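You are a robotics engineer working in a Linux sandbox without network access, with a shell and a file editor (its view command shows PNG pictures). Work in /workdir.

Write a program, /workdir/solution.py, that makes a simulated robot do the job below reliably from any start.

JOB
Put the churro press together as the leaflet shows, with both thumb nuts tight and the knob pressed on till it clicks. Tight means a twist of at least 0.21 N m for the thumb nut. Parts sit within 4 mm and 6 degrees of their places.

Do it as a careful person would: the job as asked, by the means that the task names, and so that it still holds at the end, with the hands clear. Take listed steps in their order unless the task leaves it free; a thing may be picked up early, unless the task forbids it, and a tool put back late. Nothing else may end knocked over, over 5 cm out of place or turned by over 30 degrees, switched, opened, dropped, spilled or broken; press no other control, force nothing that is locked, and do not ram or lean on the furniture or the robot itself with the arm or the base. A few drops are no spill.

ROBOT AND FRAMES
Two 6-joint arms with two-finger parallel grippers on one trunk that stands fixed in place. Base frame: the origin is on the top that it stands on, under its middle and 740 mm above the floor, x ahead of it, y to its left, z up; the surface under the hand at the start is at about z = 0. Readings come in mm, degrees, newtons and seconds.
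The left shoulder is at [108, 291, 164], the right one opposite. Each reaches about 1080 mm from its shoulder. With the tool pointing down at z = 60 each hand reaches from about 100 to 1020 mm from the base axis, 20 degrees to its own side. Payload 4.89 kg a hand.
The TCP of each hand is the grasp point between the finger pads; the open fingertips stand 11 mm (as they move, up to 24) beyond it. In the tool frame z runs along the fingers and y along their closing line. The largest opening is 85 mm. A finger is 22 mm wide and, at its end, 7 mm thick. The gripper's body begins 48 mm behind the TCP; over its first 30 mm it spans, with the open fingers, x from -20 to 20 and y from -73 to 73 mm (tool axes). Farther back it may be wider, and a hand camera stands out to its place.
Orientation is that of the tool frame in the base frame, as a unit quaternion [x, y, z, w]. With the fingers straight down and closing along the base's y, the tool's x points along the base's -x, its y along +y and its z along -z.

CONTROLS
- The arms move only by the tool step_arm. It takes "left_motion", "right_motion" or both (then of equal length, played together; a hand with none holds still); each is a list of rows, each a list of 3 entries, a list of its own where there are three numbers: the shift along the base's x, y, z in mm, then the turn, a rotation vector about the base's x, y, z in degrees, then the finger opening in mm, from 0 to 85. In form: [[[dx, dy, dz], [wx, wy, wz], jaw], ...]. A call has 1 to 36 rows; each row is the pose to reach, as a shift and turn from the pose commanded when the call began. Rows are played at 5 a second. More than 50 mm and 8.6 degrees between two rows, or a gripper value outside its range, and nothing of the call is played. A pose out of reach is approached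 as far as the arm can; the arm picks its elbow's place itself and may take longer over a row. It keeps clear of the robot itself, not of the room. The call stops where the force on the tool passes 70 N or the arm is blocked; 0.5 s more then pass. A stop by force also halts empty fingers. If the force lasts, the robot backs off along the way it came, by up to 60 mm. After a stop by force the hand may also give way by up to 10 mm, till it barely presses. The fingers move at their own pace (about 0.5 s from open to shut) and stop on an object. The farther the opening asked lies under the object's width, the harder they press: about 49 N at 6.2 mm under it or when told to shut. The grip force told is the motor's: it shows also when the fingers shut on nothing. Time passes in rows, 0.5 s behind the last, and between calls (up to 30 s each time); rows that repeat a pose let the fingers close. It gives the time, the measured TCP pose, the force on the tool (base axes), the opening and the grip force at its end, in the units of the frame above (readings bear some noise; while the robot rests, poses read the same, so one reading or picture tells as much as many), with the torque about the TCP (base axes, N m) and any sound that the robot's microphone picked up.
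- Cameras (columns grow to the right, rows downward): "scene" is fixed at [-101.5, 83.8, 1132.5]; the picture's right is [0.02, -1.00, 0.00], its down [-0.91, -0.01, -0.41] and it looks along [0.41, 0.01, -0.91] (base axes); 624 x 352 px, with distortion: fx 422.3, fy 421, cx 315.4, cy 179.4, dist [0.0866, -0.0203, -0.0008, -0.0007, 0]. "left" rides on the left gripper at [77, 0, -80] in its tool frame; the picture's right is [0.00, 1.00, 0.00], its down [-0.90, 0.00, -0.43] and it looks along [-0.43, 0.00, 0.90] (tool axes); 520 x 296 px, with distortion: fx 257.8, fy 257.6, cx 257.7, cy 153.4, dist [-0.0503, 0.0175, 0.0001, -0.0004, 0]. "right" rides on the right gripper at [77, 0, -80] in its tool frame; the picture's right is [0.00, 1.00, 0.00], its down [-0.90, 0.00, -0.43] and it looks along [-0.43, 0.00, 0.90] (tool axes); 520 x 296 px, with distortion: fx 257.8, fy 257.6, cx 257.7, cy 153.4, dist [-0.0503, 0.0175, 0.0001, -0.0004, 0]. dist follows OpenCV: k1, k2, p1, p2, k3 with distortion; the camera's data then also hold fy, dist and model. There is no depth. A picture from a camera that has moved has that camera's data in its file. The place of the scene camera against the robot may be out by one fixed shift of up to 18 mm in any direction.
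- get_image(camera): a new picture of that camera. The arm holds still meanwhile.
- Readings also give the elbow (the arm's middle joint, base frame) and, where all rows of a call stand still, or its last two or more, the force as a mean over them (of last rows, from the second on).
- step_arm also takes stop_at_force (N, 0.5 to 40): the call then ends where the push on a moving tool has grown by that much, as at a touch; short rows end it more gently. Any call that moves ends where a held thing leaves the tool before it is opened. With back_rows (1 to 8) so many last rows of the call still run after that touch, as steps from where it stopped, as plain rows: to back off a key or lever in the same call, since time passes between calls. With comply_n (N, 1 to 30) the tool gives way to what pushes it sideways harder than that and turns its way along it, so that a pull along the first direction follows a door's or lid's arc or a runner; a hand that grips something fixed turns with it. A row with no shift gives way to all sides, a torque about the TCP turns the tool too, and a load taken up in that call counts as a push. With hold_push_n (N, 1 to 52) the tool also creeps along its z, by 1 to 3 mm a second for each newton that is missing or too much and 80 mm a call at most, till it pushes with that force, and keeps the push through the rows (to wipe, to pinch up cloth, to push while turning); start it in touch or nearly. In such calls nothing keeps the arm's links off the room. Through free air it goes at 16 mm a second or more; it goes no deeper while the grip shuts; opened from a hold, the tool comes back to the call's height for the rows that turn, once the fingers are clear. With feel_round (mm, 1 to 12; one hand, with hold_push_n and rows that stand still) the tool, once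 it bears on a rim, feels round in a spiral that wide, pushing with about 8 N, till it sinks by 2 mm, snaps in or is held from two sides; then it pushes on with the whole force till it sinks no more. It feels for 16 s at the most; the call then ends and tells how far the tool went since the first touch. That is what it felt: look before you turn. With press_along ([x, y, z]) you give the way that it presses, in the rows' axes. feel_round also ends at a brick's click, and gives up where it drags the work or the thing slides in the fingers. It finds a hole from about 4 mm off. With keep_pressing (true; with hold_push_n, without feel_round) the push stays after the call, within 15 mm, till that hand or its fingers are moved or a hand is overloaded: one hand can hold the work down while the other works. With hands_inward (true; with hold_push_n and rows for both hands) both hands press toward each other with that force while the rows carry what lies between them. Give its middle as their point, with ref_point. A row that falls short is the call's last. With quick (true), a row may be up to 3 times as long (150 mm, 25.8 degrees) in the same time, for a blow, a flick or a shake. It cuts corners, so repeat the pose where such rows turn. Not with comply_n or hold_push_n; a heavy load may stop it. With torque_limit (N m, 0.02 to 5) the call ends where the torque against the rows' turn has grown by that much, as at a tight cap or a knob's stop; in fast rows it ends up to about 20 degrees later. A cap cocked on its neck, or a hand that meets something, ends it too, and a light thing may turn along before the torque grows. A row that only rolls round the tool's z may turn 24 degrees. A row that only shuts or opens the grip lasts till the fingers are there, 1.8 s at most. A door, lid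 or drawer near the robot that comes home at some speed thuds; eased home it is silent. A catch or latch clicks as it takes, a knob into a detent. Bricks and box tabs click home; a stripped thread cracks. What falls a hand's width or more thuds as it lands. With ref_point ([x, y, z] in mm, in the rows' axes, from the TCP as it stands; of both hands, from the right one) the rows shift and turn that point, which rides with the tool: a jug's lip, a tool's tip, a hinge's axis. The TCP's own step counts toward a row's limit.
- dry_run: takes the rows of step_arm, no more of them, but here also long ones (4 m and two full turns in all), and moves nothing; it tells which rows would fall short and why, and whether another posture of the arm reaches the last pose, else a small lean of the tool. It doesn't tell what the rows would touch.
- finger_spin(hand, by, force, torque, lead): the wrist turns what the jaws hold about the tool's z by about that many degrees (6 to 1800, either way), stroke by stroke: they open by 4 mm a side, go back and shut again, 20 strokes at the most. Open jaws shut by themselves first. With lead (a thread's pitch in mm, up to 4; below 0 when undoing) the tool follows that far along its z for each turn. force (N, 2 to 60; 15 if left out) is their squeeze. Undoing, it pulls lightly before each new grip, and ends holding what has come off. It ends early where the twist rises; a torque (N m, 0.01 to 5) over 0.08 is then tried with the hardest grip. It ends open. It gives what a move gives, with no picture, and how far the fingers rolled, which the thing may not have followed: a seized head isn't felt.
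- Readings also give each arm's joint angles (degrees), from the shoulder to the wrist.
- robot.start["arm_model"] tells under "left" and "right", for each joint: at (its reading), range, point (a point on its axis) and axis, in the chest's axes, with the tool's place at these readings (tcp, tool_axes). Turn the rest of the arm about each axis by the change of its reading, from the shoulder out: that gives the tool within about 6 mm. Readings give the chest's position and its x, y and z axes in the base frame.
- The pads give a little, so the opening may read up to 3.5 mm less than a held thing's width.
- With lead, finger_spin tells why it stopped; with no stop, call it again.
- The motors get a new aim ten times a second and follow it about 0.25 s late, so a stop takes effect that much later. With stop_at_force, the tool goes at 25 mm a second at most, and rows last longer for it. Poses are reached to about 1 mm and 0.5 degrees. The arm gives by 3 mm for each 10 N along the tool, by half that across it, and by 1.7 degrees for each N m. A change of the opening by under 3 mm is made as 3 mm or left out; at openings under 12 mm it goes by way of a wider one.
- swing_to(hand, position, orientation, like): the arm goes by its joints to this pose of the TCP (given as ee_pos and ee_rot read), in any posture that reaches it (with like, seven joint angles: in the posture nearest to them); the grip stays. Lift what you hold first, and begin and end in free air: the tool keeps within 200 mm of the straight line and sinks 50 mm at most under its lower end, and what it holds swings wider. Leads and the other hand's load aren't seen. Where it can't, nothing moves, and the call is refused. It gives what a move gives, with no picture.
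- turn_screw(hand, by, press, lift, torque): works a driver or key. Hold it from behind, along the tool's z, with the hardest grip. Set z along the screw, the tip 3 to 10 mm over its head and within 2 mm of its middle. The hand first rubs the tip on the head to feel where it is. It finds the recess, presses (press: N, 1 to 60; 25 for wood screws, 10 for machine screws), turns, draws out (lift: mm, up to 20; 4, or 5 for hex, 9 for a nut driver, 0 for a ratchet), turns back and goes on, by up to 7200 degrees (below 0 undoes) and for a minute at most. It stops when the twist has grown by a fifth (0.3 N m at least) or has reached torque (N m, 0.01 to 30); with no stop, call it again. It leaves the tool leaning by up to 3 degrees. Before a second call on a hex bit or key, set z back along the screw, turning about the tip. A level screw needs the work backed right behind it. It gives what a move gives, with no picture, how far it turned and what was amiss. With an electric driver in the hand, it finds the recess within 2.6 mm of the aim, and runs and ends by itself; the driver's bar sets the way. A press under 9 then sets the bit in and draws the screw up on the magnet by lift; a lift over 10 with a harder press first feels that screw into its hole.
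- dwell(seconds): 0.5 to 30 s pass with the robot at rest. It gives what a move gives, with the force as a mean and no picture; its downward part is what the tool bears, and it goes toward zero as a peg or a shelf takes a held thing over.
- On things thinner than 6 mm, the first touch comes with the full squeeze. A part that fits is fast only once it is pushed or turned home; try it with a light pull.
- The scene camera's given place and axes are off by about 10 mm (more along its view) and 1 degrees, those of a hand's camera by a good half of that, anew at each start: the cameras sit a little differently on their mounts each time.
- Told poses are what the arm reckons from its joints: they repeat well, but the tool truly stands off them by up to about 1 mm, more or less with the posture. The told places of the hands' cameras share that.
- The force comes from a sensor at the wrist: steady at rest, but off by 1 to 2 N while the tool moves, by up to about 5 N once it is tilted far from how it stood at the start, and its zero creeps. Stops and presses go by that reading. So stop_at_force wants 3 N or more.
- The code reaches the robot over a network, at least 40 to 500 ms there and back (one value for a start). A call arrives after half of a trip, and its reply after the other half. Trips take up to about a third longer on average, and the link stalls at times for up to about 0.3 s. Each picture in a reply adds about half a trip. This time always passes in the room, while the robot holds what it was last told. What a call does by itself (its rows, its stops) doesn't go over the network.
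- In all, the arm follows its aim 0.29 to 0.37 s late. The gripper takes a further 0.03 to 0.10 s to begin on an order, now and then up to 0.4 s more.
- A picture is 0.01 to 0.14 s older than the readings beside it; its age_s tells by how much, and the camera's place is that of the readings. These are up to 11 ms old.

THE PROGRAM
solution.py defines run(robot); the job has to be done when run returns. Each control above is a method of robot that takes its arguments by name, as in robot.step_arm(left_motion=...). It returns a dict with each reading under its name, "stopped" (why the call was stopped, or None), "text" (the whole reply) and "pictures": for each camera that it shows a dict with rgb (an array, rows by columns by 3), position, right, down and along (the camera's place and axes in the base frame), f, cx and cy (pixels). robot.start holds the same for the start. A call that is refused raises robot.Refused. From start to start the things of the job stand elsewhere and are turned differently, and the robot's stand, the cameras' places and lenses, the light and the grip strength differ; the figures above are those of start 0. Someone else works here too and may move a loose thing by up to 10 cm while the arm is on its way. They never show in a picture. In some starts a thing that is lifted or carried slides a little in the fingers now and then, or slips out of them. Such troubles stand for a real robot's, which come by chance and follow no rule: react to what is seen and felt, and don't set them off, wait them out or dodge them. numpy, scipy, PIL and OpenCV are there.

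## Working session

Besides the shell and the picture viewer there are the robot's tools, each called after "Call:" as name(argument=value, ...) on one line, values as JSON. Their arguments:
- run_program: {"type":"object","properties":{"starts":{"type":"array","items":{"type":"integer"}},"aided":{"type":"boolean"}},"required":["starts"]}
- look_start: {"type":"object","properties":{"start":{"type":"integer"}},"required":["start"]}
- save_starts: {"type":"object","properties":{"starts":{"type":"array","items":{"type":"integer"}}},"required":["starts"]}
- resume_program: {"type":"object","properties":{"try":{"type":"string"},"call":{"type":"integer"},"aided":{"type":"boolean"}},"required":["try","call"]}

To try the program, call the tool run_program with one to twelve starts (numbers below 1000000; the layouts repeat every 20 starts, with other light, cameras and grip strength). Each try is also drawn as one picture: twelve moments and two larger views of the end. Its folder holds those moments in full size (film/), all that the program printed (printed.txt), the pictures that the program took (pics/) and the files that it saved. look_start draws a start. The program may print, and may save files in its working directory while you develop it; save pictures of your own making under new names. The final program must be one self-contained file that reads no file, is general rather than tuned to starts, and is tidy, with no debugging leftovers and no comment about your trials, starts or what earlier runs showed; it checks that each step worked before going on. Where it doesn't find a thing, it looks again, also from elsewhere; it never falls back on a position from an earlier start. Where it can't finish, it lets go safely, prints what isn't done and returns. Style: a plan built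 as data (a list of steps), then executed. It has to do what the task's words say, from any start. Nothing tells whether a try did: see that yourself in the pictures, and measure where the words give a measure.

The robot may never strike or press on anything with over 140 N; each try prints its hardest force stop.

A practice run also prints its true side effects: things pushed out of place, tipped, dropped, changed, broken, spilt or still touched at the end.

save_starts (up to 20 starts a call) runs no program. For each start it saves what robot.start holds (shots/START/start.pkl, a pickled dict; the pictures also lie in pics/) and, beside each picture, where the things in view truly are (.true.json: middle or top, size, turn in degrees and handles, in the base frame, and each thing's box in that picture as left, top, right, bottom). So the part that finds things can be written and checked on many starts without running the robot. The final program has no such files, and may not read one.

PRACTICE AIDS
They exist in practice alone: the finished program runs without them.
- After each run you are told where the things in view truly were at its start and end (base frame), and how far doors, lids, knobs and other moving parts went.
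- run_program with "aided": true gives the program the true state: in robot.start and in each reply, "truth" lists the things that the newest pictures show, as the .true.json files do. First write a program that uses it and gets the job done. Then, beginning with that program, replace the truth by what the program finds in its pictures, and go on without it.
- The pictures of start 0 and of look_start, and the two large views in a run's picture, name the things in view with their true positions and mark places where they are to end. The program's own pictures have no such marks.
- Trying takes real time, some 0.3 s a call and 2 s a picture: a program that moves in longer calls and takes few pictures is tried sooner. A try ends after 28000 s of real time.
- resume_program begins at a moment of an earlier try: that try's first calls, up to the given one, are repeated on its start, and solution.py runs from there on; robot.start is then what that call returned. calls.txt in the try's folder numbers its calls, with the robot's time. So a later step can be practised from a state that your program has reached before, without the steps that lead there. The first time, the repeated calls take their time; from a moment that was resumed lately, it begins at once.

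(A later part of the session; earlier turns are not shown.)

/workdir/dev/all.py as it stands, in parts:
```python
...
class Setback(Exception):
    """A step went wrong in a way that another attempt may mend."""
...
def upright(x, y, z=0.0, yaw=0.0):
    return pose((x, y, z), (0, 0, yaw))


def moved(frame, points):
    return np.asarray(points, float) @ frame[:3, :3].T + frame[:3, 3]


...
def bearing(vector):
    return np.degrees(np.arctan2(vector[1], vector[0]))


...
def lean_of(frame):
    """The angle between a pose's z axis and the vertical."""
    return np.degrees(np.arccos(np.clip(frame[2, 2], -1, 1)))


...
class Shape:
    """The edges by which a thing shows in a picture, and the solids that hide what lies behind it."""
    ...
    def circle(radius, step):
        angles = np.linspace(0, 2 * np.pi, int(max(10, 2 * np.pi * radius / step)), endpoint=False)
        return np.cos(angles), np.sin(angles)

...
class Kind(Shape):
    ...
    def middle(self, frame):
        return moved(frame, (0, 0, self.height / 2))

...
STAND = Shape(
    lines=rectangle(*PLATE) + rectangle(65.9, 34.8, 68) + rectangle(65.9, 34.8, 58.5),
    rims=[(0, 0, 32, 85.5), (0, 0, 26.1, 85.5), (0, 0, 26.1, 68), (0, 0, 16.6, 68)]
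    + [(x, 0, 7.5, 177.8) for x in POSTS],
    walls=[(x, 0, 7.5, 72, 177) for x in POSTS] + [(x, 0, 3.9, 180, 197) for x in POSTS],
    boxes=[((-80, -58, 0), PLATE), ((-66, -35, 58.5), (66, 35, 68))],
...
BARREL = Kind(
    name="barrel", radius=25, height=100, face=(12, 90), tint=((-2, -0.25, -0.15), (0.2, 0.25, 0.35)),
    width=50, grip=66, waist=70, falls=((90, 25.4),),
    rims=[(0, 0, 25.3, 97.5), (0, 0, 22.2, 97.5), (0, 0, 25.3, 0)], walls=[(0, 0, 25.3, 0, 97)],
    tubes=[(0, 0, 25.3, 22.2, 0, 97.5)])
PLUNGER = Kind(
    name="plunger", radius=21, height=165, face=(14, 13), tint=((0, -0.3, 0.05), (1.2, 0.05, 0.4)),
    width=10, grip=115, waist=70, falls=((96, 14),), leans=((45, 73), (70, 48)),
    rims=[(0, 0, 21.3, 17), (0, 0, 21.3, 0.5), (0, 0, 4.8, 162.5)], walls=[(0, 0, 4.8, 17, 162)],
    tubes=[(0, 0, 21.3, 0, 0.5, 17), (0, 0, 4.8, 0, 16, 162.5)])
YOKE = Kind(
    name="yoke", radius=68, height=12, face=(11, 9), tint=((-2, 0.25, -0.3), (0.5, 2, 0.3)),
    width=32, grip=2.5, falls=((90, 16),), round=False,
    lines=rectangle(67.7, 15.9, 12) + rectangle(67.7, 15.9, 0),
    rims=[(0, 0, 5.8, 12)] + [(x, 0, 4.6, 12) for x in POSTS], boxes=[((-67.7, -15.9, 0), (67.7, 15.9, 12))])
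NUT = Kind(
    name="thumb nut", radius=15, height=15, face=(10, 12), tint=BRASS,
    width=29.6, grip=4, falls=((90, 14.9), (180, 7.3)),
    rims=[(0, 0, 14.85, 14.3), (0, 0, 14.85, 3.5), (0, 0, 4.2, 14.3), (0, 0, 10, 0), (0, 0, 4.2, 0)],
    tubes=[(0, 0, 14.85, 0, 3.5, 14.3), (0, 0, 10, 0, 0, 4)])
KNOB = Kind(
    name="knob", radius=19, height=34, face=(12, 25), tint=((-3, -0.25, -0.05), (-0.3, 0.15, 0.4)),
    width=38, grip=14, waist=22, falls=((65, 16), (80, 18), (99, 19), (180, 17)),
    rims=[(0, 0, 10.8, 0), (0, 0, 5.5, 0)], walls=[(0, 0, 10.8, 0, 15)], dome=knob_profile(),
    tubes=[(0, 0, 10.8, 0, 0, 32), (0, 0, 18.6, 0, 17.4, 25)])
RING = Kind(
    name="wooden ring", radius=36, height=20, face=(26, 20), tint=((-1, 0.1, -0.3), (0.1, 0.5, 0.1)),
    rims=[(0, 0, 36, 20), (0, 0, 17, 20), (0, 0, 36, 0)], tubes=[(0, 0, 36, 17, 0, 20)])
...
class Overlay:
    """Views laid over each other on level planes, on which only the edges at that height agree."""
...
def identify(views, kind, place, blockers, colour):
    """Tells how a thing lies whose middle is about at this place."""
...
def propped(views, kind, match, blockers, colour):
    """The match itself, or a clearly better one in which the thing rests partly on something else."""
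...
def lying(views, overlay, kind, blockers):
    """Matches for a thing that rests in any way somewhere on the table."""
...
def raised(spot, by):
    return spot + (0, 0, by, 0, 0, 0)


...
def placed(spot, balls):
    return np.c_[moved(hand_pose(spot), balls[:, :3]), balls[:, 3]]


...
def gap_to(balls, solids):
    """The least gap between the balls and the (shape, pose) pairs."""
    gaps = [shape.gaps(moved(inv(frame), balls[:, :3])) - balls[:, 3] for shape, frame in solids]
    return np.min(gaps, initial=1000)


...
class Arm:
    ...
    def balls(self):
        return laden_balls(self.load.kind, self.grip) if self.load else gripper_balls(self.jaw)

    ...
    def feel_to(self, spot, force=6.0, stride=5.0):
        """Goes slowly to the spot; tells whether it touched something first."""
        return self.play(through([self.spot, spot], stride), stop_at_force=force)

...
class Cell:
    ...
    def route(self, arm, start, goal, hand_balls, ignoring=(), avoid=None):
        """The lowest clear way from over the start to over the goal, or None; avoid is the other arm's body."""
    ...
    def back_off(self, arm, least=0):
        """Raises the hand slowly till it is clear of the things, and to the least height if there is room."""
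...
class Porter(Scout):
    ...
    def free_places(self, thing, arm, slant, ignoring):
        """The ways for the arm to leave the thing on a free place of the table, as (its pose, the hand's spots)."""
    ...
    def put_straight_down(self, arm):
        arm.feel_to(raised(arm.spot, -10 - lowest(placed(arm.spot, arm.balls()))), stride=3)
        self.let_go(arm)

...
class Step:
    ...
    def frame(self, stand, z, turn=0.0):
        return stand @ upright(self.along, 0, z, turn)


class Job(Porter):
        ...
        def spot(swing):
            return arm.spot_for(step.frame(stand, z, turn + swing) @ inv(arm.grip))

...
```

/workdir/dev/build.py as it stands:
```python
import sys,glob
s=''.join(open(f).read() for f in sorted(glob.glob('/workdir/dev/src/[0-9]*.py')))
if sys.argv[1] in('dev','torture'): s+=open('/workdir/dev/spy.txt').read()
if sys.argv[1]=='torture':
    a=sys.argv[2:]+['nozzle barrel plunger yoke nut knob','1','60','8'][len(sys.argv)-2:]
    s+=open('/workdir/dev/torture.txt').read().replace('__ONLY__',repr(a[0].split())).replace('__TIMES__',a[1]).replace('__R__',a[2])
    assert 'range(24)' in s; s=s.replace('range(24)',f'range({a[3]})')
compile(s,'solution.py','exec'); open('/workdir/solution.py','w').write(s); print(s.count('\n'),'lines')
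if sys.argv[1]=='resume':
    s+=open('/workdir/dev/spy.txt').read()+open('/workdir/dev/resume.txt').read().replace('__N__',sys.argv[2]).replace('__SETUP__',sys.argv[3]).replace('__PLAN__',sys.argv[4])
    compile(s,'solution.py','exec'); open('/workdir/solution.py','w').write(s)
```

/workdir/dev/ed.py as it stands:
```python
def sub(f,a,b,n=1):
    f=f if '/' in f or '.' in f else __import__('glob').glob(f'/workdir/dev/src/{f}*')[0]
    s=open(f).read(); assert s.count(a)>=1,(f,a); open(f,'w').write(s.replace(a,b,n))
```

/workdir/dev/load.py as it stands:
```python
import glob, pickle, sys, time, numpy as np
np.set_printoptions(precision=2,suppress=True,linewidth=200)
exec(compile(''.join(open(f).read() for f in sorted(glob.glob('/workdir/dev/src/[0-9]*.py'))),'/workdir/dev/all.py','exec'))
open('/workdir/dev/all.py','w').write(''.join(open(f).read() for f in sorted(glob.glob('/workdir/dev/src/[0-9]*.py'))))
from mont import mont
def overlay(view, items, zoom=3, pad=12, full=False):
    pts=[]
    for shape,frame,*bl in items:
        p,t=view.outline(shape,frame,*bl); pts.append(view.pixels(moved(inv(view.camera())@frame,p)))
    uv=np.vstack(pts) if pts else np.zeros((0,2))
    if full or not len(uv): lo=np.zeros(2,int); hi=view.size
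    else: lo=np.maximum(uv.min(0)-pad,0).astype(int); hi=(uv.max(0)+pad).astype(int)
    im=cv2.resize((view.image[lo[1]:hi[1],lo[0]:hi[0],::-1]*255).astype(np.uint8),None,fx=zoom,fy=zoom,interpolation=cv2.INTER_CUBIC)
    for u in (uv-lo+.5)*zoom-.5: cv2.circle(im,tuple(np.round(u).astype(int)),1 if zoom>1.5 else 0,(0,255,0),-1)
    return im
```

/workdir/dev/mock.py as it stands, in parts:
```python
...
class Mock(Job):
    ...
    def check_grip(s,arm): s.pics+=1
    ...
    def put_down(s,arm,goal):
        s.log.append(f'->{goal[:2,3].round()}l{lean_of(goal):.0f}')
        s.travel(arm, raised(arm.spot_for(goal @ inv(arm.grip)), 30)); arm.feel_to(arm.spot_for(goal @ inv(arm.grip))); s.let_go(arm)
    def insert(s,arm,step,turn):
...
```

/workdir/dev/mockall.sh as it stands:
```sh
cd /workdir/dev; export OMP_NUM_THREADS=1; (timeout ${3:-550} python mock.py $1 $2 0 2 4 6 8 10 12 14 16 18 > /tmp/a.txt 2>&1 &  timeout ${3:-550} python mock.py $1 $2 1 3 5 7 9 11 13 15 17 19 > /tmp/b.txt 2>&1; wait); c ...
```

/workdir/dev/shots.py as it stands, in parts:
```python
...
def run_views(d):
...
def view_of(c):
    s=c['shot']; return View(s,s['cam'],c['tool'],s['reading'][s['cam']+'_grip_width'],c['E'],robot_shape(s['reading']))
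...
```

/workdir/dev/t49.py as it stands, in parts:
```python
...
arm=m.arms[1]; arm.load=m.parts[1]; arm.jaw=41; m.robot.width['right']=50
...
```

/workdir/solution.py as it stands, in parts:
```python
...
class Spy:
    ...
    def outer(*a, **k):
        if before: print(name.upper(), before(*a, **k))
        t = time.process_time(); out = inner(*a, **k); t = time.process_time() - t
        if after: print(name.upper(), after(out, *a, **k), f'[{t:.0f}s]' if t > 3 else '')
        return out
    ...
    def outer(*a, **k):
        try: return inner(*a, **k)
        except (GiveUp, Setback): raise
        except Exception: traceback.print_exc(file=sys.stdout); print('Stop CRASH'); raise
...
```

```bash
cd /workdir/dev; sed -n '/FIND_STANDING/,+10p' /workdir/runs/035_start51/log.txt | head -12; sed -n 250,286p /workdir/runs/035_start51/log.txt | grep "pic\|rec\|idn"; cat src/20_vision.py
```

```text
FIND_STANDING 10 views
    - [260.4 149.9   0.2] y89.7 l0.0
    - [569.1 194.3   0. ] y87.2 l0.0
    wooden ring [181.  320.1   0. ] y0.0 l0.0
    nozzle [359.6 418.5   0. ] y0.0 l0.0
    barrel [117.6  83.9   0. ] y0.0 l0.0
    plunger [267.3 304.8   0. ] y0.0 l0.0
    yoke [410.3 140.9   0. ] y92.8 l0.0
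    thumb nut [ 209.5 -125.3    0. ] y0.0 l0.0
    thumb nut [353.2 -28.5   0. ] y0.0 l0.0
    knob [101.3  -7.1   0. ] y0.0 l0.0 [21s]
  #155 pic 48 left
  #161 pic 49 left
  #163 pic 50 left
  #165 pic 51 left
   rec plunger [260.6 149.6 179.2] y89.7 l0.0 merit 0.14 n276
   rec plunger [262.9 150.1  79.2] y89.7 l0.0 merit -0.07 n117
  #167 pic 52 left
  #169 pic 53 left
  #171 pic 54 left
   rec wooden ring [180.1 320.1   0. ] y0.0 l0.0 merit 0.77 n277
   rec yoke [409.9 141.7   0. ] y92.9 l0.0 merit 0.70 n223
   rec thumb nut [ 210.2 -125.1    0. ] y0.0 l0.0 merit 0.67 n33
   rec thumb nut [353.  -27.7   0. ] y0.0 l0.0 merit 0.63 n109
   rec knob [101.7  -6.8   0. ] y0.0 l0.0 merit 0.85 n43
  #173 pic 55 left
  #175 pic 56 left
  #177 pic 57 left
   idn plunger 3 views [450.1 234.7  22.6] y56.4 l96.0 merit 0.38 n305


# ---------------------------------------------------------------- pictures and edge fitting

HANDS = ("left", "right")
MOUNT = pose((77, 0, -79), (0, -25.47, 0)) @ pose(turn=(0, 0, 90))      # of a hand camera in the tool frame


def told_camera(picture):
    return np.vstack([np.transpose([picture[name] for name in ("right", "down", "along", "position")]), (0, 0, 0, 1)])


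def edge_field(image, blur, where=True):
    """Per pixel, the direction across the edge as a complex number of twice its angle, up to 1 in size."""
    dx, dy = (cv2.Sobel(image, cv2.CV_32F, *order, scale=1 / 8) for order in ((1, 0), (0, 1)))
    add = np.ones((1, 3), np.float32)
    xx, xy, yy = (cv2.GaussianBlur(cv2.transform(each, add), (0, 0), blur) for each in (dx * dx, dx * dy, dy * dy))
    brightness = cv2.blur(cv2.transform(image, add / 3), (9, 9))
    floor = 3 * np.median((xx + yy)[where].ravel()[::7]) + (0.04 * brightness) ** 2
    return (xx - yy + 2j * xy) / (xx + yy + floor + 1e-9)


class View:
    """A picture of a hand camera, with what is known of the moment when it was taken."""

    def __init__(self, picture, hand, tool, jaw, mount_errors, robot_shape):
        self.hand, self.tool, self.mount_errors = hand, tool, mount_errors
        self.image = cv2.GaussianBlur(picture["rgb"].astype(np.float32) / 255, (0, 0), 0.6)
        self.size = np.array(self.image.shape[1::-1])
        self.focal = np.array([picture["f"], picture.get("fy", picture["f"])])
        self.centre = np.array([picture["cx"], picture["cy"]])
        self.radial = picture.get("dist", (0, 0))[:2]
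        self.hand_shape = fingers(jaw)
        self.in_the_way = [(self.hand_shape, self.tool), (robot_shape, np.eye(4))]
        self.fields = {}

    def camera(self, error=None):
        """The camera's true pose, given the error of its mount as a shift and a turn."""
        error = self.mount_errors[self.hand] if error is None else error
        return self.tool @ MOUNT @ pose(error[:3], error[3:6])

    def distortion(self, flat):
        square = np.minimum((flat ** 2).sum(-1, keepdims=True), 3)
        return 1 + square * (self.radial[0] + square * self.radial[1])

    def pixels(self, points):
        """Projects points given in the camera's frame."""
        flat = points[..., :2] / np.maximum(points[..., 2:], 1)
        return flat * self.distortion(flat) * self.focal + self.centre

    def on_level(self, pixels, z):
        """Where the rays through these pixels meet the level plane at this height."""
        flat = seen = (pixels - self.centre) / self.focal
        for _ in range(4):
            flat = seen / self.distortion(flat)
        camera = self.camera()
        rays = np.c_[flat, np.ones(len(flat))] @ camera[:3, :3].T
        return camera[:2, 3] + rays[:, :2] * (z - camera[2, 3]) / np.minimum(rays[:, 2:], -1e-3)

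    def within(self, pixels):
        return ((pixels > 3) & (pixels < self.size - 4)).all(-1)

    def unhidden(self, points, blockers, margin=1.0):
        """Which points of the base frame are in the picture, and behind none of the (shape, pose) pairs."""
        camera = self.camera()
        shown = self.within(self.pixels(moved(inv(camera), points)))
        for shape, frame in blockers:
            back = inv(frame)
            shown &= ~shape.hides(moved(back, points), moved(back, camera[:3, 3]), margin)
        return shown

    def clear_sight(self, blockers):
        """A picture that is 1 where the table's level is in plain view and 0 elsewhere."""
        pixels = grid(np.arange(2, self.size[1], 4), np.arange(2, self.size[0], 4))[:, ::-1]
        points = np.c_[self.on_level(pixels, 10), np.full(len(pixels), 10)]
        shown = self.unhidden(points, [*blockers, *self.in_the_way]).reshape(-1, (self.size[0] + 1) // 4)
        return cv2.resize(cv2.erode(shown.astype(np.float32), None), self.size)

    def outline(self, shape, frame, blockers=(), spacing=3.0):
        """The visible edge points and tangents of a shape at a pose, in the shape's frame."""
        eye = moved(inv(frame), self.camera()[:3, 3])
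        points, tangents = shape.outline(eye, spacing * norm(eye - (0, 0, 30)) / self.focal[0])
        if shape is not self.hand_shape:
            blockers = [*blockers, *self.in_the_way]
        shown = self.unhidden(moved(frame, points), blockers)
        return points[shown], tangents[shown]

    def trace(self, points, tangents):
        """The pixels and pixel normals of edge points given in the camera's frame."""
        pixels = self.pixels(points)
        return pixels, unit(self.pixels(points + 0.3 * tangents) - pixels)[..., ::-1] * (1, -1)

    @staticmethod
    def sample(image, pixels):
        return cv2.remap(image, pixels.astype(np.float32), None, cv2.INTER_LINEAR)

    def support(self, points, tangents, blur=0.7):
        """How clearly, up to 1, an edge runs through each point; these are in the camera's frame."""
        pixels, normals = self.trace(points, tangents)
        columns, rows = np.moveaxis(np.rint(pixels).clip(0, self.size - 1).astype(int), -1, 0)
        if blur not in self.fields:
            self.fields[blur] = edge_field(self.image, blur)
        return (self.fields[blur][rows, columns] * (normals @ (1, -1j)) ** 2).real * self.within(pixels)

    def nearest_edges(self, pixels, normals, reach):
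        """The offset along each normal of the likeliest edge within reach, and its weight up to 1."""
        steps = spread(reach + 1.5, 0.25)
        across = pixels[:, None] + normals[:, None] * steps[:, None]
        along = (normals[:, ::-1] * (1, -1))[:, None]
        profile = sum(self.sample(self.image, across + k * along) for k in (-1, 0, 1)) / 3
        slope = norm(profile[:, 4:] - profile[:, :-4], axis=2)
        before, here, after, steps = slope[:, :-4], slope[:, 2:-2], slope[:, 4:], steps[4:-4]
        peaks = (here >= slope[:, 1:-3]) & (here > slope[:, 3:-1])
        merit = peaks * here * np.exp(-0.5 * (steps / reach) ** 2)
        best = np.arange(len(pixels)), merit.argmax(1)
        shift = 0.25 * (before - after)[best] / np.minimum((before - 2 * here + after)[best], -1e-6)
        level = 0.12 * profile.mean((1, 2)) + 0.02
        return steps[best[1]] + shift.clip(-0.25, 0.25), (merit[best] > 0) * (here[best] / level).clip(0, 1) ** 1.5


@dataclass
class Target:
    """A shape to be matched in a view; its pose, and perhaps the mount's error, follow from the unknowns."""
    view: View
    shape: Shape
    place: callable
    blockers: list = field(default_factory=list)
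    mount_error: callable = lambda unknowns: None

    def to_camera(self, unknowns):
        return inv(self.view.camera(self.mount_error(unknowns))) @ self.place(unknowns)

    def outline(self, unknowns, spacing=3.0):
        return self.view.outline(self.shape, self.place(unknowns), self.blockers, spacing)


def best_guess(targets, guesses, blur, spacing=5.0):
    """The guess whose outlines lie best on edges; the outlines are those of the middle guess."""
    score = np.zeros(len(guesses))
    for target in targets:
        points, tangents = target.outline(guesses[len(guesses) // 2], spacing)
        for first in range(0, len(guesses) if len(points) else 0, 2000):
            frames = np.array([target.to_camera(guess) for guess in guesses[first:first + 2000]])
            turns = frames[:, :3, :3].transpose(0, 2, 1)
            score[first:first + 2000] += target.view.support(
                points @ turns + frames[:, None, :3, 3], tangents @ turns, blur).sum(1)
    return guesses[score.argmax()]


def fit_edges(targets, start, doubt, reaches=(3, 2, 1.5), expected=None):
    """Refines the unknowns till the outlines lie on the edges; doubt is how far each may be from the expected."""
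    unknowns = np.array(start, float)
    expected = unknowns if expected is None else expected
    for reach in reaches:
        matches = []
        for target in targets:
            points, tangents = target.outline(unknowns)
            if len(points):
                frame = target.to_camera(unknowns)
                pixels, normals = target.view.trace(moved(frame, points), tangents @ frame[:3, :3].T)
                offsets, weights = target.view.nearest_edges(pixels, normals, reach)
                matches.append((target, points, pixels + normals * offsets[:, None], normals, weights))

        def misfit(values):
            residuals = [2 * (values - expected) / doubt]
            for target, points, edges, normals, weights in matches:
                gap = ((target.view.pixels(moved(target.to_camera(values), points)) - edges) * normals).sum(1)
                residuals.append(weights * np.sign(gap) * np.sqrt(np.log1p((gap / (0.2 * reach)) ** 2)))
            return np.concatenate(residuals)

        unknowns = least_squares(misfit, unknowns, max_nfev=10, xtol=1e-5).x
    return unknowns


def clarity(targets, unknowns):
    """The mean edge support of the outlines, up to 1, and the number of points behind it."""
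    found = []
    for target in targets:
        points, tangents = target.outline(unknowns)
        frame = target.to_camera(unknowns)
        found.extend(target.view.support(moved(frame, points), tangents @ frame[:3, :3].T))
    return (np.mean(found) if found else 0.0), len(found)


@dataclass
class Match:
    frame: np.ndarray
    merit: float    # up to 1: how well the pictures bear the pose out
    count: int      # of the edge points in view


def refine(views, shape, frame, doubt, blockers=(), about=None, roughly=False):
    """Fits a shape's pose, which may be off by the doubts along and round the axes of the frame `about`."""
    about = pose(frame[:3, 3]) if about is None else about
    free, inner = np.eye(6)[np.nonzero(doubt)], inv(about) @ frame

    def place(unknowns):
        return about @ pose(*np.split(unknowns @ free, 2)) @ inner

    targets = [Target(view, shape, place, blockers) for view in views]
    unknowns = best_guess(targets, grid(*(spread(reach, 2.5 if roughly else 1.5) for reach in free @ doubt)), 1.2)
    if not roughly:
        unknowns = fit_edges(targets, unknowns, free @ doubt, (2.5, 2, 1.5), np.zeros(len(free)))
    return Match(place(unknowns), *clarity(targets, unknowns))


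def calibrate_roughly(views):
    """Finds the shift of a hand camera on its mount from where the fingers show."""
    errors, hand = views[0].mount_errors, views[0].hand
    targets = [Target(view, view.hand_shape, lambda u, view=view: view.tool, [], lambda u: np.r_[u, 0, 0, 0])
               for view in views]
    shift = best_guess(targets, grid(spread(18, 1.5), spread(18, 1.5), spread(30, 3)), 2.0, spacing=3)
    errors[hand] = np.r_[shift, 0, 0, 0]
    errors[hand] = np.r_[fit_edges(targets, shift, 10.0, (4, 3, 2)), 0, 0, 0]


def calibrate(views, stand, blockers=()):
    """Fits a hand camera's mount error and the stand's pose to views of the stand and of the fingers."""
    error = views[0].mount_errors[views[0].hand]
    on_fingers = [Target(view, view.hand_shape, lambda u, view=view: view.tool, [], lambda u: u[:6]) for view in views]
    on_stand = [Target(view, STAND, lambda u: upright(*u[6:]), blockers, lambda u: u[:6]) for view in views]
    tcp = inv(MOUNT)[:3, 3]
    turns = grid(spread(1.6, 0.4), spread(1.6, 0.4), [0])
    swings = np.c_[np.cross(tcp, np.radians(turns)), turns, np.zeros((len(turns), 4))]
    shifts = grid(*[[0]] * 6, spread(10, 2.5), spread(10, 2.5), [0], [0])
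    guesses = np.r_[error, stand[:2, 3], 0, bearing(stand[:, 0])] + (swings[:, None] + shifts).reshape(-1, 10)
    unknowns = best_guess(on_stand, guesses, 1.2, spacing=9)
    unknowns = best_guess(on_stand, unknowns + grid(*[[0]] * 6, spread(2, 1), spread(2, 1), [0], spread(4, 1)), 1.0)
    doubt = np.array([15, 15, 20, 1.5, 1.5, 1.5, 50, 50, 0.5, 20])
    for reaches in ((3, 2.5, 2), (1.5, 1.5)):
        expected = unknowns * (0, 0, 0, 0, 0, 0, 1, 1, 0, 1)
        unknowns = fit_edges(on_fingers + on_stand, unknowns, doubt, reaches, expected)
    (merit, count), (finger_merit, _) = clarity(on_stand, unknowns), clarity(on_fingers, unknowns)
    return unknowns[:6], Match(upright(*unknowns[6:]), min(merit, finger_merit), count)
```

```bash
cd /workdir/dev; cat > t51.py <<'E'
from shots import *
V=run_views('035_start51'); views=[view_of(V[i]) for i in (52,53,54)]
solids=[(STAND,upright(260.4,149.9,0.2,89.7)),(RING,upright(181,320.1)),(YOKE,upright(410.3,140.9,0,92.8)),(NUT,upright(209.5,-125.3)),(NUT,upright(353.2,-28.5)),(KNOB,upright(101.3,-7.1)),(BARREL,upright(260.4,149.9,79))]
print([t for t in V[54]['truth'] if t['name']=='plunger'])
t=time.time(); ms=lying(views,Overlay(views,solids,1.2),PLUNGER,solids); print(time.time()-t)
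for m in ms:
    core = np.c_[moved(m.frame, np.outer((0.2, 0.5, 0.8), (0, 0, 165))), (0,0,0)]
    print(PLUNGER.middle(m.frame),bearing(m.frame[:,2]).round(),lean_of(m.frame).round(),round(m.merit,2),m.count,[round(gap_to(c[None],solids),1) for c in core])
m=max(ms,key=lambda m:m.merit)
cv2.imwrite(M,np.vstack([overlay(v,[(PLUNGER,m.frame)],zoom=1.4,full=True) for v in views[:2]]))
E
OMP_NUM_THREADS=1 python t51.py
```

```text
[{'name': 'plunger', 'centre': [395.0, 151.0, 17.0], 'size': [43.0, 43.0, 165.0], 'yaw': -30.0, 'tilt': 94, 'foot_top_z': [-18.0, 53.0]}]
211.81823468208313
[213.01 101.57  14.  ] 86.0 96.0 0.16 180 [np.float64(23.8), np.float64(10.8), np.float64(5.6)]
[211.96 200.12  14.  ] -85.0 96.0 0.13 235 [np.float64(24.8), np.float64(10.8), np.float64(5.6)]
[552.83 137.23  14.  ] 1.0 96.0 0.19 151 [np.float64(77.4), np.float64(126.3), np.float64(175.5)]
[543.47 187.57  48.  ] -3.0 70.0 0.23 145 [np.float64(75.6), np.float64(124.7), np.float64(173.9)]
[616.11  62.96  14.  ] 89.0 96.0 0.37 125 [np.float64(195.2), np.float64(187.0), np.float64(189.4)]
[205.88 150.2   14.  ] 89.0 96.0 0.19 191 [np.float64(16.0), np.float64(10.8), np.float64(5.6)]
[472.12  61.78  14.  ] 98.0 96.0 0.27 153 [np.float64(78.9), np.float64(44.4), np.float64(37.6)]
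[255.3   68.46  14.  ] -5.0 96.0 0.19 171 [np.float64(16.0), np.float64(10.9), np.float64(7.6)]
[129.93 145.91  14.  ] -179.0 96.0 0.08 229 [np.float64(28.2), np.float64(73.2), np.float64(121.8)]
[410.92  69.59  48.  ] -37.0 70.0 0.21 167 [np.float64(29.7), np.float64(36.2), np.float64(64.8)]
[417.87  80.79  48.  ] -34.0 70.0 0.15 171 [np.float64(25.3), np.float64(36.0), np.float64(62.4)]
[396.53 185.85  73.  ] -143.0 45.0 0.23 232 [np.float64(26.0), np.float64(61.0), np.float64(80.2)]
[396.5  149.97  14.  ] -122.0 96.0 0.58 211 [np.float64(7.2), np.float64(2.0), np.float64(25.4)]
[468.96 250.25  14.  ] -84.0 96.0 0.29 113 [np.float64(99.1), np.float64(61.7), np.float64(50.7)]
[352.56 111.32  48.  ] 54.0 70.0 0.21 177 [np.float64(28.7), np.float64(56.2), np.float64(54.7)]
```

```bash
cd /workdir/dev; rm -rf src_v3; cp -r src src_v3; cat > p1.py <<'E'
from ed import sub
sub('10','''class GiveUp(Exception):''','''class NoWay(Setback):
    """No clear way was found for a move, and nothing has moved."""


class GiveUp(Exception):''')
sub('40','raise Setback(f"the {arm.hand} arm has no clear way")','raise NoWay(f"the {arm.hand} arm has no clear way")')
sub('40','return [] if now > 25 else None','return [] if now > (10 if arm.load else 25) else None')
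sub('40','for rise in (20, 45, 75, 110, 150):','for rise in (12, 26, 45, 75, 110, 150):')
sub('40','''        if spot[2] > arm.spot[2] and arm.feel_to(spot, force=12):
''','''        if spot[2] > arm.spot[2] and arm.feel_to(spot, force=12):
            aside = [arm.spot + (*way, -2, 0, 0, 0) for way in 20 * np.transpose(Shape.circle(16, 2 * np.pi))]
            arm.feel_to(max(aside, key=lambda spot: gap_to(placed(raised(spot, 15), arm.balls()), self.solids())))
''')
sub('45','''            if close:
                match = propped(close, kind, identify(close, kind, middle, solids, colour), solids, colour)
''','''            if close:
                match = identify(close, kind, middle, solids, colour)
            if len(close) > 1:
                match = propped(close, kind, match, solids, colour)
''')
sub('45','''        """Whether a match is over the table and not within something else."""''','''        """Whether a match is over the table and not within something else; a thin rod may lie across that."""''')
sub('45','gap_to(core, self.solids()) > 4)','gap_to(core, self.solids()) > (4 if kind.width > 20 else -1))')
sub('50','''    def put_aside(self, thing, errand):''','''    def put_anywhere(self, arm):
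        """Sets the held thing onto a free place, or else right below the hand."""
        with suppress(Setback):
            self.check_grip(arm)
        slant = round(np.degrees(np.arctan2(-arm.grip[2, 0], arm.grip[2, 2])))
        for goal, _ in islice(self.free_places(arm.load, arm, slant, ()), 8):
            with suppress(NoWay):
                return self.put_down(arm, goal)
        self.put_straight_down(arm)

    def put_aside(self, thing, errand):''')
sub('50','''                with suppress(Setback):
                    self.check_grip(arm)
                slant = round(np.degrees(np.arctan2(-arm.grip[2, 0], arm.grip[2, 2])))
                for goal, spots in islice(self.free_places(arm.load, arm, slant, ()), 8):
                    if self.route(arm, arm.spot, spots[0], arm.balls()):
                        self.put_down(arm, goal)
                        break
                else:
                    self.put_straight_down(arm)
''','''                self.put_anywhere(arm)
''')
sub('60','''                    self.put_straight_down(arm)
                heading,''','''                    self.put_straight_down(arm)
                self.back_off(arm)
                heading,''')
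E
python p1.py; sed -i 's/^        s.travel(arm, raised(arm.spot_for(goal @ inv(arm.grip)), 30)); arm.feel_to/        s.failed.append((arm,arm.spot_for(goal @ inv(arm.grip)))); s.travel(arm, raised(arm.spot_for(goal @ inv(arm.grip)), 30+2*s.slack(arm))); s.failed.pop(); arm.feel_to/' mock.py; OMP_NUM_THREADS=1 python t49.py | tail -7; bash mockall.sh 0 0 500 150
```

```text
30 True
park plain True
park low True
30.0 True
park plain True
park low True
23.81786390197564 51.84257852458566
 1 0 0 ok 16s c154 r1351 p59 views10 calr5 zzle:rP rrel:r nger:r yoke:r/-25 ->[ 179. -149.]l0 yoke:r call5  nut:lP  nut:rP knob:r
 1 2 0 ok 13s c136 r1228 p55 views10 call5 zzle:l rrel:lP nger:l calr5 yoke:r  nut:r  nut:lP knob:rP
 1 4 0 ok 19s c134 r1226 p55 views10 call5 zzle:l rrel:l nger:l yoke:lP calr5  nut:r  nut:r knob:r
 1 6 0 ok 25s c146 r1224 p54 views10 nger:l/-15 ->[345. 300.]l0 calr5 zzle:rP rrel:r nger:r yoke:r  nut:r  nut:r knob:r
 1 8 0 ok 12s c133 r1142 p55 views10 call5 zzle:l rrel:l nger:l yoke:lP  nut:lP  nut:l calr5 knob:r
 1 10 0 ok 15s c134 r1229 p55 views10 call5 zzle:lP rrel:l nger:l calr5 yoke:r  nut:lP  nut:rP knob:r
 1 12 0 ok 12s c133 r1155 p55 views10 call5 zzle:l rrel:l nger:l yoke:l  nut:l calr5  nut:r knob:r
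 1 14 0 ok 11s c127 r1106 p50 views10 call5 zzle:l rrel:l nger:l yoke:l  nut:lP  nut:l knob:lP
 1 16 0 ok 11s c130 r1189 p55 views10 calr5 zzle:rP rrel:r nger:r call5 yoke:l  nut:rP  nut:lP knob:l
 1 18 0 ok 13s c135 r1182 p55 views10 call5 zzle:l rrel:l nger:l yoke:lP calr5  nut:r  nut:lP knob:rP
 1 1 0 ok 29s c151 r1383 p59 views10 calr5 zzle:r nger:l/-25P ->[122. 112.]l0 call5 rrel:l nger:rP yoke:r  nut:lP  nut:rP knob:lP
 1 3 0 ok 14s c152 r1348 p59 views10 calr5 zzle:r rrel:r nger:rP yoke:r/-15 ->[ 161. -110.]l0 yoke:r call5  nut:l  nut:rP knob:lP
 1 5 0 ok 20s c150 r1303 p59 views10 nger:r/25P ->[399. 261.]l0 call5 zzle:l rrel:l nger:l yoke:lP  nut:lP calr5  nut:r knob:lP
 1 7 0 ok 11s c127 r1079 p50 views10 calr5 zzle:rP rrel:r nger:rP yoke:r  nut:r  nut:r knob:r
 1 9 0 ok 12s c133 r1123 p55 views10 call5 zzle:l rrel:l nger:l yoke:l  nut:lP calr5  nut:r knob:r
 1 11 0 ok 12s c128 r1062 p50 views10 call5 zzle:l rrel:l nger:l yoke:l  nut:lP  nut:l knob:l
 1 13 0 ok 13s c146 r1196 p54 views10 call5 zzle:l rrel:l nger:r/15P ->[339. 300.]l0 nger:lP yoke:l  nut:lP  nut:l knob:l
 1 15 0 ok 13s c135 r1178 p55 views10 calr5 zzle:r rrel:rP nger:r yoke:r  nut:r  nut:r call5 knob:lP
 1 17 0 ok 12s c134 r1164 p55 views10 call5 zzle:l rrel:l nger:l yoke:lP  nut:l calr5  nut:r knob:r
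 1 19 0 ok 12s c132 r1151 p55 views10 call5 zzle:l rrel:l nger:l calr5 yoke:r  nut:r  nut:r knob:lP
```

```bash
cd /workdir/dev; python build.py dev; awk 'length>120' src/*.py; (nohup bash mockall.sh 5 0.4 3000 330 > /workdir/work/mock5.txt 2>&1 &)
```

```text
1938 lines
```

Call:
run_program(starts=[52,53,54,55,56,57,58,59,60,61,62,63], aided=true)

```text
start 52: the program ran to its end; ended at 1029 s after 435 calls; force stops 0; side effects: none; picture: runs/036_start52/film.png
truly, at the start (base frame, mm): star nozzle middle [391.0, 417.0, 12.0], turned 95.0 degrees; press barrel middle [484.0, 107.0, 50.0], turned -154.0 degrees; plunger middle [423.0, 310.0, 83.0], turned 29.0 degrees; yoke bar middle [219.0, 26.0, 6.0], turned -82.0 degrees; thumb nut middle [449.0, -135.0, 8.0], turned 21.0 degrees; thumb nut middle [263.0, -155.0, 8.0], turned 59.0 degrees; plunger knob middle [387.0, -102.0, 17.0], turned -104.0 degrees; wooden ring middle [280.0, 220.0, 10.0], turned -90.0 degrees; leaflet middle [670.0, 17.0, 133.0], turned -92.0 degrees
truly, at the end (base frame, mm): press barrel middle [360.0, 50.0, 129.0], turned -179.0 degrees; plunger middle [360.0, 50.0, 162.0], turned -15.0 degrees; yoke bar middle [360.0, 49.0, 185.0], turned -90.0 degrees; thumb nut middle [360.0, 102.0, 199.0], turned 101.0 degrees; thumb nut middle [360.0, -2.0, 199.0], turned 117.0 degrees; plunger knob middle [360.0, 50.0, 247.0], turned -104.0 degrees; wooden ring middle [280.0, 220.0, 10.0], turned -90.0 degrees
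Setback: the nozzle is not where it was
 done 7

start 53: the program ran to its end; ended at 1069 s after 494 calls; force stops 0; side effects: none; picture: runs/036_start53/film.png
truly, at the start (base frame, mm): star nozzle middle [312.0, 233.0, 12.0], turned -72.0 degrees; press barrel middle [329.0, -7.0, 50.0], turned -62.0 degrees; yoke bar middle [124.0, 56.0, 6.0], turned -130.0 degrees; thumb nut middle [183.0, -182.0, 8.0], turned 162.0 degrees; thumb nut middle [411.0, 152.0, 8.0], turned -179.0 degrees; plunger knob middle [245.0, -113.0, 17.0], turned 42.0 degrees; leaflet middle [555.0, 178.0, 133.0], turned -90.0 degrees
truly, at the end (base frame, mm): press barrel middle [260.0, 100.0, 129.0], turned -73.0 degrees; plunger middle [261.0, 100.0, 162.0], turned 21.0 degrees; yoke bar middle [260.0, 99.0, 185.0], turned -90.0 degrees; thumb nut middle [260.0, 48.0, 199.0], turned 121.0 degrees; thumb nut middle [260.0, 152.0, 199.0], turned 98.0 degrees; plunger knob middle [261.0, 100.0, 247.0], turned 57.0 degrees
Setback: the barrel is not where it was
Setback: the thumb nut slipped out of the fingers
 done 7

start 54: the program ran to its end; ended at 1058 s after 412 calls; force stops 0; side effects: none; picture: runs/036_start54/film.png
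truly, at the start (base frame, mm): star nozzle middle [479.0, 180.0, 12.0], turned 93.0 degrees; press barrel middle [392.0, 230.0, 50.0], turned -15.0 degrees; plunger middle [362.0, 318.0, 83.0], turned 89.0 degrees; yoke bar middle [453.0, -87.0, 6.0], turned 120.0 degrees; thumb nut middle [308.0, -169.0, 8.0], turned -178.0 degrees; thumb nut middle [243.0, 70.0, 8.0], turned -139.0 degrees; plunger knob middle [273.0, -322.0, 17.0], turned 87.0 degrees; leaflet middle [663.0, 171.0, 133.0], turned -86.0 degrees; wooden ring middle [280.0, 270.0, 10.0], turned -90.0 degrees
truly, at the end (base frame, mm): press barrel middle [360.0, 100.0, 129.0], turned -176.0 degrees; plunger middle [361.0, 99.0, 162.0], turned 44.0 degrees; yoke bar middle [360.0, 99.0, 185.0], turned 90.0 degrees; thumb nut middle [360.0, 48.0, 199.0], turned 149.0 degrees; thumb nut middle [360.0, 152.0, 199.0], turned 167.0 degrees; plunger knob middle [361.0, 99.0, 247.0], turned 102.0 degrees; wooden ring middle [280.0, 270.0, 10.0], turned -90.0 degrees
 done 7

start 55: the program ran to its end; ended at 1125 s after 500 calls; force stops 0; side effects: none; picture: runs/036_start55/film.png
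truly, at the start (base frame, mm): star nozzle middle [374.0, -159.0, 12.0], turned -22.0 degrees; press barrel middle [334.0, 351.0, 50.0], turned -87.0 degrees; plunger middle [396.0, 128.0, 83.0], turned 45.0 degrees; yoke bar middle [121.0, 2.0, 6.0], turned -83.0 degrees; thumb nut middle [365.0, -295.0, 8.0], turned -3.0 degrees; thumb nut middle [156.0, -142.0, 8.0], turned 100.0 degrees; plunger knob middle [287.0, -422.0, 17.0], turned -109.0 degrees; leaflet middle [628.0, -47.0, 133.0], turned -88.0 degrees
truly, at the end (base frame, mm): press barrel middle [361.0, 1.0, 129.0], turned -91.0 degrees; plunger middle [361.0, 2.0, 162.0], turned 60.0 degrees; yoke bar middle [360.0, 1.0, 185.0], turned -90.0 degrees; thumb nut middle [360.0, -52.0, 199.0], turned -12.0 degrees; thumb nut middle [360.0, 52.0, 199.0], turned 141.0 degrees; plunger knob middle [361.0, 2.0, 247.0], turned -93.0 degrees; wooden ring middle [280.0, 170.0, 10.0], turned -90.0 degrees
Setback: the thumb nut slipped out of the fingers
Setback: the thumb nut slipped out of the fingers
Setback: the thumb nut slipped out of the fingers
 done 7

start 56: the program ran to its end; ended at 1007 s after 452 calls; force stops 0; side effects: none; picture: runs/036_start56/film.png
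truly, at the start (base frame, mm): star nozzle middle [207.0, 237.0, 12.0], turned -65.0 degrees; press barrel middle [137.0, -116.0, 50.0], turned -91.0 degrees; plunger middle [317.0, -275.0, 83.0], turned -31.0 degrees; yoke bar middle [47.0, 166.0, 6.0], turned 31.0 degrees; thumb nut middle [272.0, -16.0, 8.0], turned -105.0 degrees; thumb nut middle [293.0, 122.0, 8.0], turned -65.0 degrees; plunger knob middle [325.0, 306.0, 17.0], turned -147.0 degrees
truly, at the end (base frame, mm): press barrel middle [141.0, 50.0, 129.0], turned -81.0 degrees; plunger middle [141.0, 50.0, 162.0], turned 14.0 degrees; yoke bar middle [141.0, 51.0, 185.0], turned 90.0 degrees; thumb nut middle [140.0, 102.0, 199.0], turned -70.0 degrees; thumb nut middle [140.0, -2.0, 199.0], turned -47.0 degrees; plunger knob middle [141.0, 50.0, 247.0], turned -162.0 degrees; leaflet middle [-174.0, 74.0, 133.0], turned 90.0 degrees
Setback: the yoke is not where it was
 done 7

start 57: the program ran to its end; ended at 1127 s after 466 calls; force stops 0; side effects: none; picture: runs/036_start57/film.png
truly, at the start (base frame, mm): star nozzle middle [239.0, 149.0, 14.0], turned -7.0 degrees; press barrel middle [230.0, -111.0, 50.0], turned 33.0 degrees; plunger middle [429.0, 63.0, 83.0], turned 96.0 degrees; yoke bar middle [227.0, -237.0, 6.0], turned 27.0 degrees; thumb nut middle [389.0, -218.0, 8.0], turned 35.0 degrees; thumb nut middle [418.0, -58.0, 8.0], turned -170.0 degrees; plunger knob middle [458.0, -351.0, 17.0], turned -29.0 degrees; leaflet middle [584.0, -54.0, 133.0], turned -91.0 degrees
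truly, at the end (base frame, mm): press barrel middle [310.0, 0.0, 129.0], turned 43.0 degrees; plunger middle [311.0, 0.0, 162.0], turned 81.0 degrees; yoke bar middle [310.0, 0.0, 185.0], turned 90.0 degrees; thumb nut middle [310.0, -52.0, 199.0], turned 108.0 degrees; thumb nut middle [310.0, 52.0, 199.0], turned -135.0 degrees; plunger knob middle [311.0, 0.0, 247.0], turned 31.0 degrees; wooden ring middle [192.0, 136.0, 10.0], turned -61.0 degrees
Setback: the nozzle has tipped in the fingers
Setback: the nozzle is not where it was
 done 7

start 58: the program ran to its end; ended at 1342 s after 514 calls; force stops 0; side effects: none; picture: runs/036_start58/film.png
truly, at the start (base frame, mm): star nozzle middle [399.0, 154.0, 12.0], turned -117.0 degrees; press barrel middle [196.0, 106.0, 50.0], turned -24.0 degrees; plunger middle [329.0, 281.0, 83.0], turned -66.0 degrees; yoke bar middle [193.0, -308.0, 6.0], turned 6.0 degrees; thumb nut middle [363.0, -70.0, 8.0], turned 34.0 degrees; thumb nut middle [102.0, -130.0, 8.0], turned -121.0 degrees; plunger knob middle [229.0, -189.0, 17.0], turned 35.0 degrees; leaflet middle [580.0, -60.0, 133.0], turned -98.0 degrees
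truly, at the end (base frame, mm): press barrel middle [310.0, 50.0, 129.0], turned -33.0 degrees; plunger middle [311.0, 50.0, 162.0], turned -112.0 degrees; yoke bar middle [311.0, 50.0, 185.0], turned -90.0 degrees; thumb nut middle [310.0, -2.0, 199.0], turned 48.0 degrees; thumb nut middle [310.0, 102.0, 199.0], turned -22.0 degrees; plunger knob middle [311.0, 50.0, 247.0], turned 51.0 degrees
Setback: the barrel is not where it was
Setback: the thumb nut slipped out of the fingers
Setback: the thumb nut slipped out of the fingers
Setback: the left arm fell short
 done 7

start 59: the program ran to its end; ended at 871 s after 411 calls; force stops 0; side effects: none; picture: runs/036_start59/film.png
truly, at the start (base frame, mm): star nozzle middle [374.0, 115.0, 12.0], turned 51.0 degrees; press barrel middle [87.0, 115.0, 50.0], turned 2.0 degrees; plunger middle [303.0, 339.0, 83.0], turned -150.0 degrees; yoke bar middle [388.0, -35.0, 6.0], turned 75.0 degrees; thumb nut middle [320.0, -214.0, 8.0], turned -111.0 degrees; thumb nut middle [173.0, -167.0, 8.0], turned 88.0 degrees; plunger knob middle [163.0, -242.0, 17.0], turned -55.0 degrees; leaflet middle [549.0, -40.0, 133.0], turned -90.0 degrees
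truly, at the end (base frame, mm): press barrel middle [260.0, -1.0, 129.0], turned 7.0 degrees; plunger middle [261.0, 0.0, 162.0], turned 149.0 degrees; yoke bar middle [260.0, 0.0, 185.0], turned 90.0 degrees; thumb nut middle [260.0, 52.0, 199.0], turned -46.0 degrees; thumb nut middle [260.0, -52.0, 199.0], turned 147.0 degrees; plunger knob middle [261.0, 0.0, 247.0], turned -25.0 degrees; wooden ring middle [180.0, 170.0, 10.0], turned -90.0 degrees
 done 7

start 60: the program ran to its end; ended at 1034 s after 462 calls; force stops 0; side effects: none; picture: runs/036_start60/film.png
truly, at the start (base frame, mm): star nozzle middle [288.0, 293.0, 12.0], turned 153.0 degrees; press barrel middle [307.0, -115.0, 50.0], turned 32.0 degrees; plunger middle [304.0, 215.0, 83.0], turned -88.0 degrees; yoke bar middle [15.0, -195.0, 6.0], turned -138.0 degrees; thumb nut middle [250.0, -255.0, 8.0], turned 95.0 degrees; thumb nut middle [377.0, 12.0, 8.0], turned -134.0 degrees; plunger knob middle [104.0, -47.0, 17.0], turned 132.0 degrees; leaflet middle [546.0, 27.0, 133.0], turned -92.0 degrees
truly, at the end (base frame, mm): press barrel middle [260.0, 50.0, 129.0], turned 57.0 degrees; plunger middle [260.0, 50.0, 162.0], turned -103.0 degrees; yoke bar middle [261.0, 50.0, 185.0], turned -90.0 degrees; thumb nut middle [260.0, -2.0, 199.0], turned 62.0 degrees; thumb nut middle [260.0, 102.0, 199.0], turned -97.0 degrees; plunger knob middle [260.0, 50.0, 247.0], turned -108.0 degrees; wooden ring middle [180.0, 220.0, 10.0], turned -90.0 degrees
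Setback: the barrel is not where it was
 done 7

start 61: the program ran to its end; ended at 1492 s after 606 calls; force stops 0; side effects: none; picture: runs/036_start61/film.png
truly, at the start (base frame, mm): star nozzle middle [359.0, 283.0, 12.0], turned -67.0 degrees; press barrel middle [409.0, 440.0, 50.0], turned 29.0 degrees; plunger middle [118.0, 278.0, 83.0], turned -24.0 degrees; yoke bar middle [484.0, 130.0, 6.0], turned -121.0 degrees; thumb nut middle [252.0, 197.0, 8.0], turned -141.0 degrees; thumb nut middle [412.0, -120.0, 8.0], turned -131.0 degrees; wooden ring middle [280.0, 320.0, 10.0], turned -90.0 degrees; leaflet middle [659.0, 141.0, 133.0], turned -86.0 degrees
truly, at the end (base frame, mm): press barrel middle [360.0, 151.0, 129.0], turned -158.0 degrees; plunger middle [361.0, 150.0, 162.0], turned -47.0 degrees; yoke bar middle [360.0, 151.0, 185.0], turned -90.0 degrees; thumb nut middle [360.0, 98.0, 199.0], turned 64.0 degrees; thumb nut middle [360.0, 202.0, 199.0], turned -78.0 degrees; plunger knob middle [361.0, 150.0, 247.0], turned 23.0 degrees; wooden ring middle [280.0, 320.0, 10.0], turned -90.0 degrees
Setback: the nozzle is not where it was
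Setback: the plunger slipped out of the fingers
Setback: the barrel slipped out of the fingers
Setback: the barrel is not where it was
Setback: the thumb nut slipped out of the fingers
Setback: the thumb nut slipped out of the fingers
 done 7

start 62: the program ran to its end; ended at 1330 s after 549 calls; force stops 0; side effects: none; picture: runs/036_start62/film.png
truly, at the start (base frame, mm): star nozzle middle [415.0, 188.0, 12.0], turned -24.0 degrees; press barrel middle [357.0, -154.0, 50.0], turned 103.0 degrees; plunger middle [458.0, 287.0, 83.0], turned -166.0 degrees; yoke bar middle [493.0, -193.0, 6.0], turned 22.0 degrees; thumb nut middle [221.0, -136.0, 8.0], turned -76.0 degrees; thumb nut middle [230.0, -215.0, 8.0], turned 111.0 degrees; plunger knob middle [354.0, -445.0, 17.0], turned -144.0 degrees; leaflet middle [630.0, 90.0, 133.0], turned -86.0 degrees
truly, at the end (base frame, mm): press barrel middle [360.0, -1.0, 129.0], turned 93.0 degrees; plunger middle [360.0, -1.0, 162.0], turned 144.0 degrees; yoke bar middle [360.0, 0.0, 185.0], turned 90.0 degrees; thumb nut middle [360.0, 52.0, 199.0], turned -24.0 degrees; thumb nut middle [360.0, -52.0, 199.0], turned 67.0 degrees; plunger knob middle [360.0, -1.0, 247.0], turned 38.0 degrees; wooden ring middle [280.0, 170.0, 10.0], turned -90.0 degrees
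Setback: the yoke is not where it was
Setback: the thumb nut slipped out of the fingers
Setback: the knob slipped out of the fingers
 done 7

start 63: the program ran to its end; ended at 924 s after 430 calls; force stops 0; side effects: none; picture: runs/036_start63/film.png
truly, at the start (base frame, mm): star nozzle middle [252.0, -84.0, 12.0], turned 25.0 degrees; press barrel middle [490.0, -182.0, 50.0], turned -97.0 degrees; plunger middle [293.0, 187.0, 83.0], turned -92.0 degrees; yoke bar middle [261.0, -552.0, 6.0], turned 101.0 degrees; thumb nut middle [452.0, -34.0, 8.0], turned 100.0 degrees; thumb nut middle [445.0, -363.0, 8.0], turned -93.0 degrees; plunger knob middle [213.0, -264.0, 17.0], turned 24.0 degrees; leaflet middle [668.0, -124.0, 133.0], turned -89.0 degrees; wooden ring middle [280.0, 20.0, 10.0], turned -90.0 degrees
truly, at the end (base frame, mm): press barrel middle [360.0, -150.0, 129.0], turned -72.0 degrees; plunger middle [360.0, -150.0, 162.0], turned -153.0 degrees; yoke bar middle [360.0, -150.0, 185.0], turned -90.0 degrees; thumb nut middle [360.0, -202.0, 199.0], turned 101.0 degrees; thumb nut middle [360.0, -98.0, 199.0], turned 1.0 degrees; plunger knob middle [360.0, -150.0, 247.0], turned 39.0 degrees
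 done 7
```

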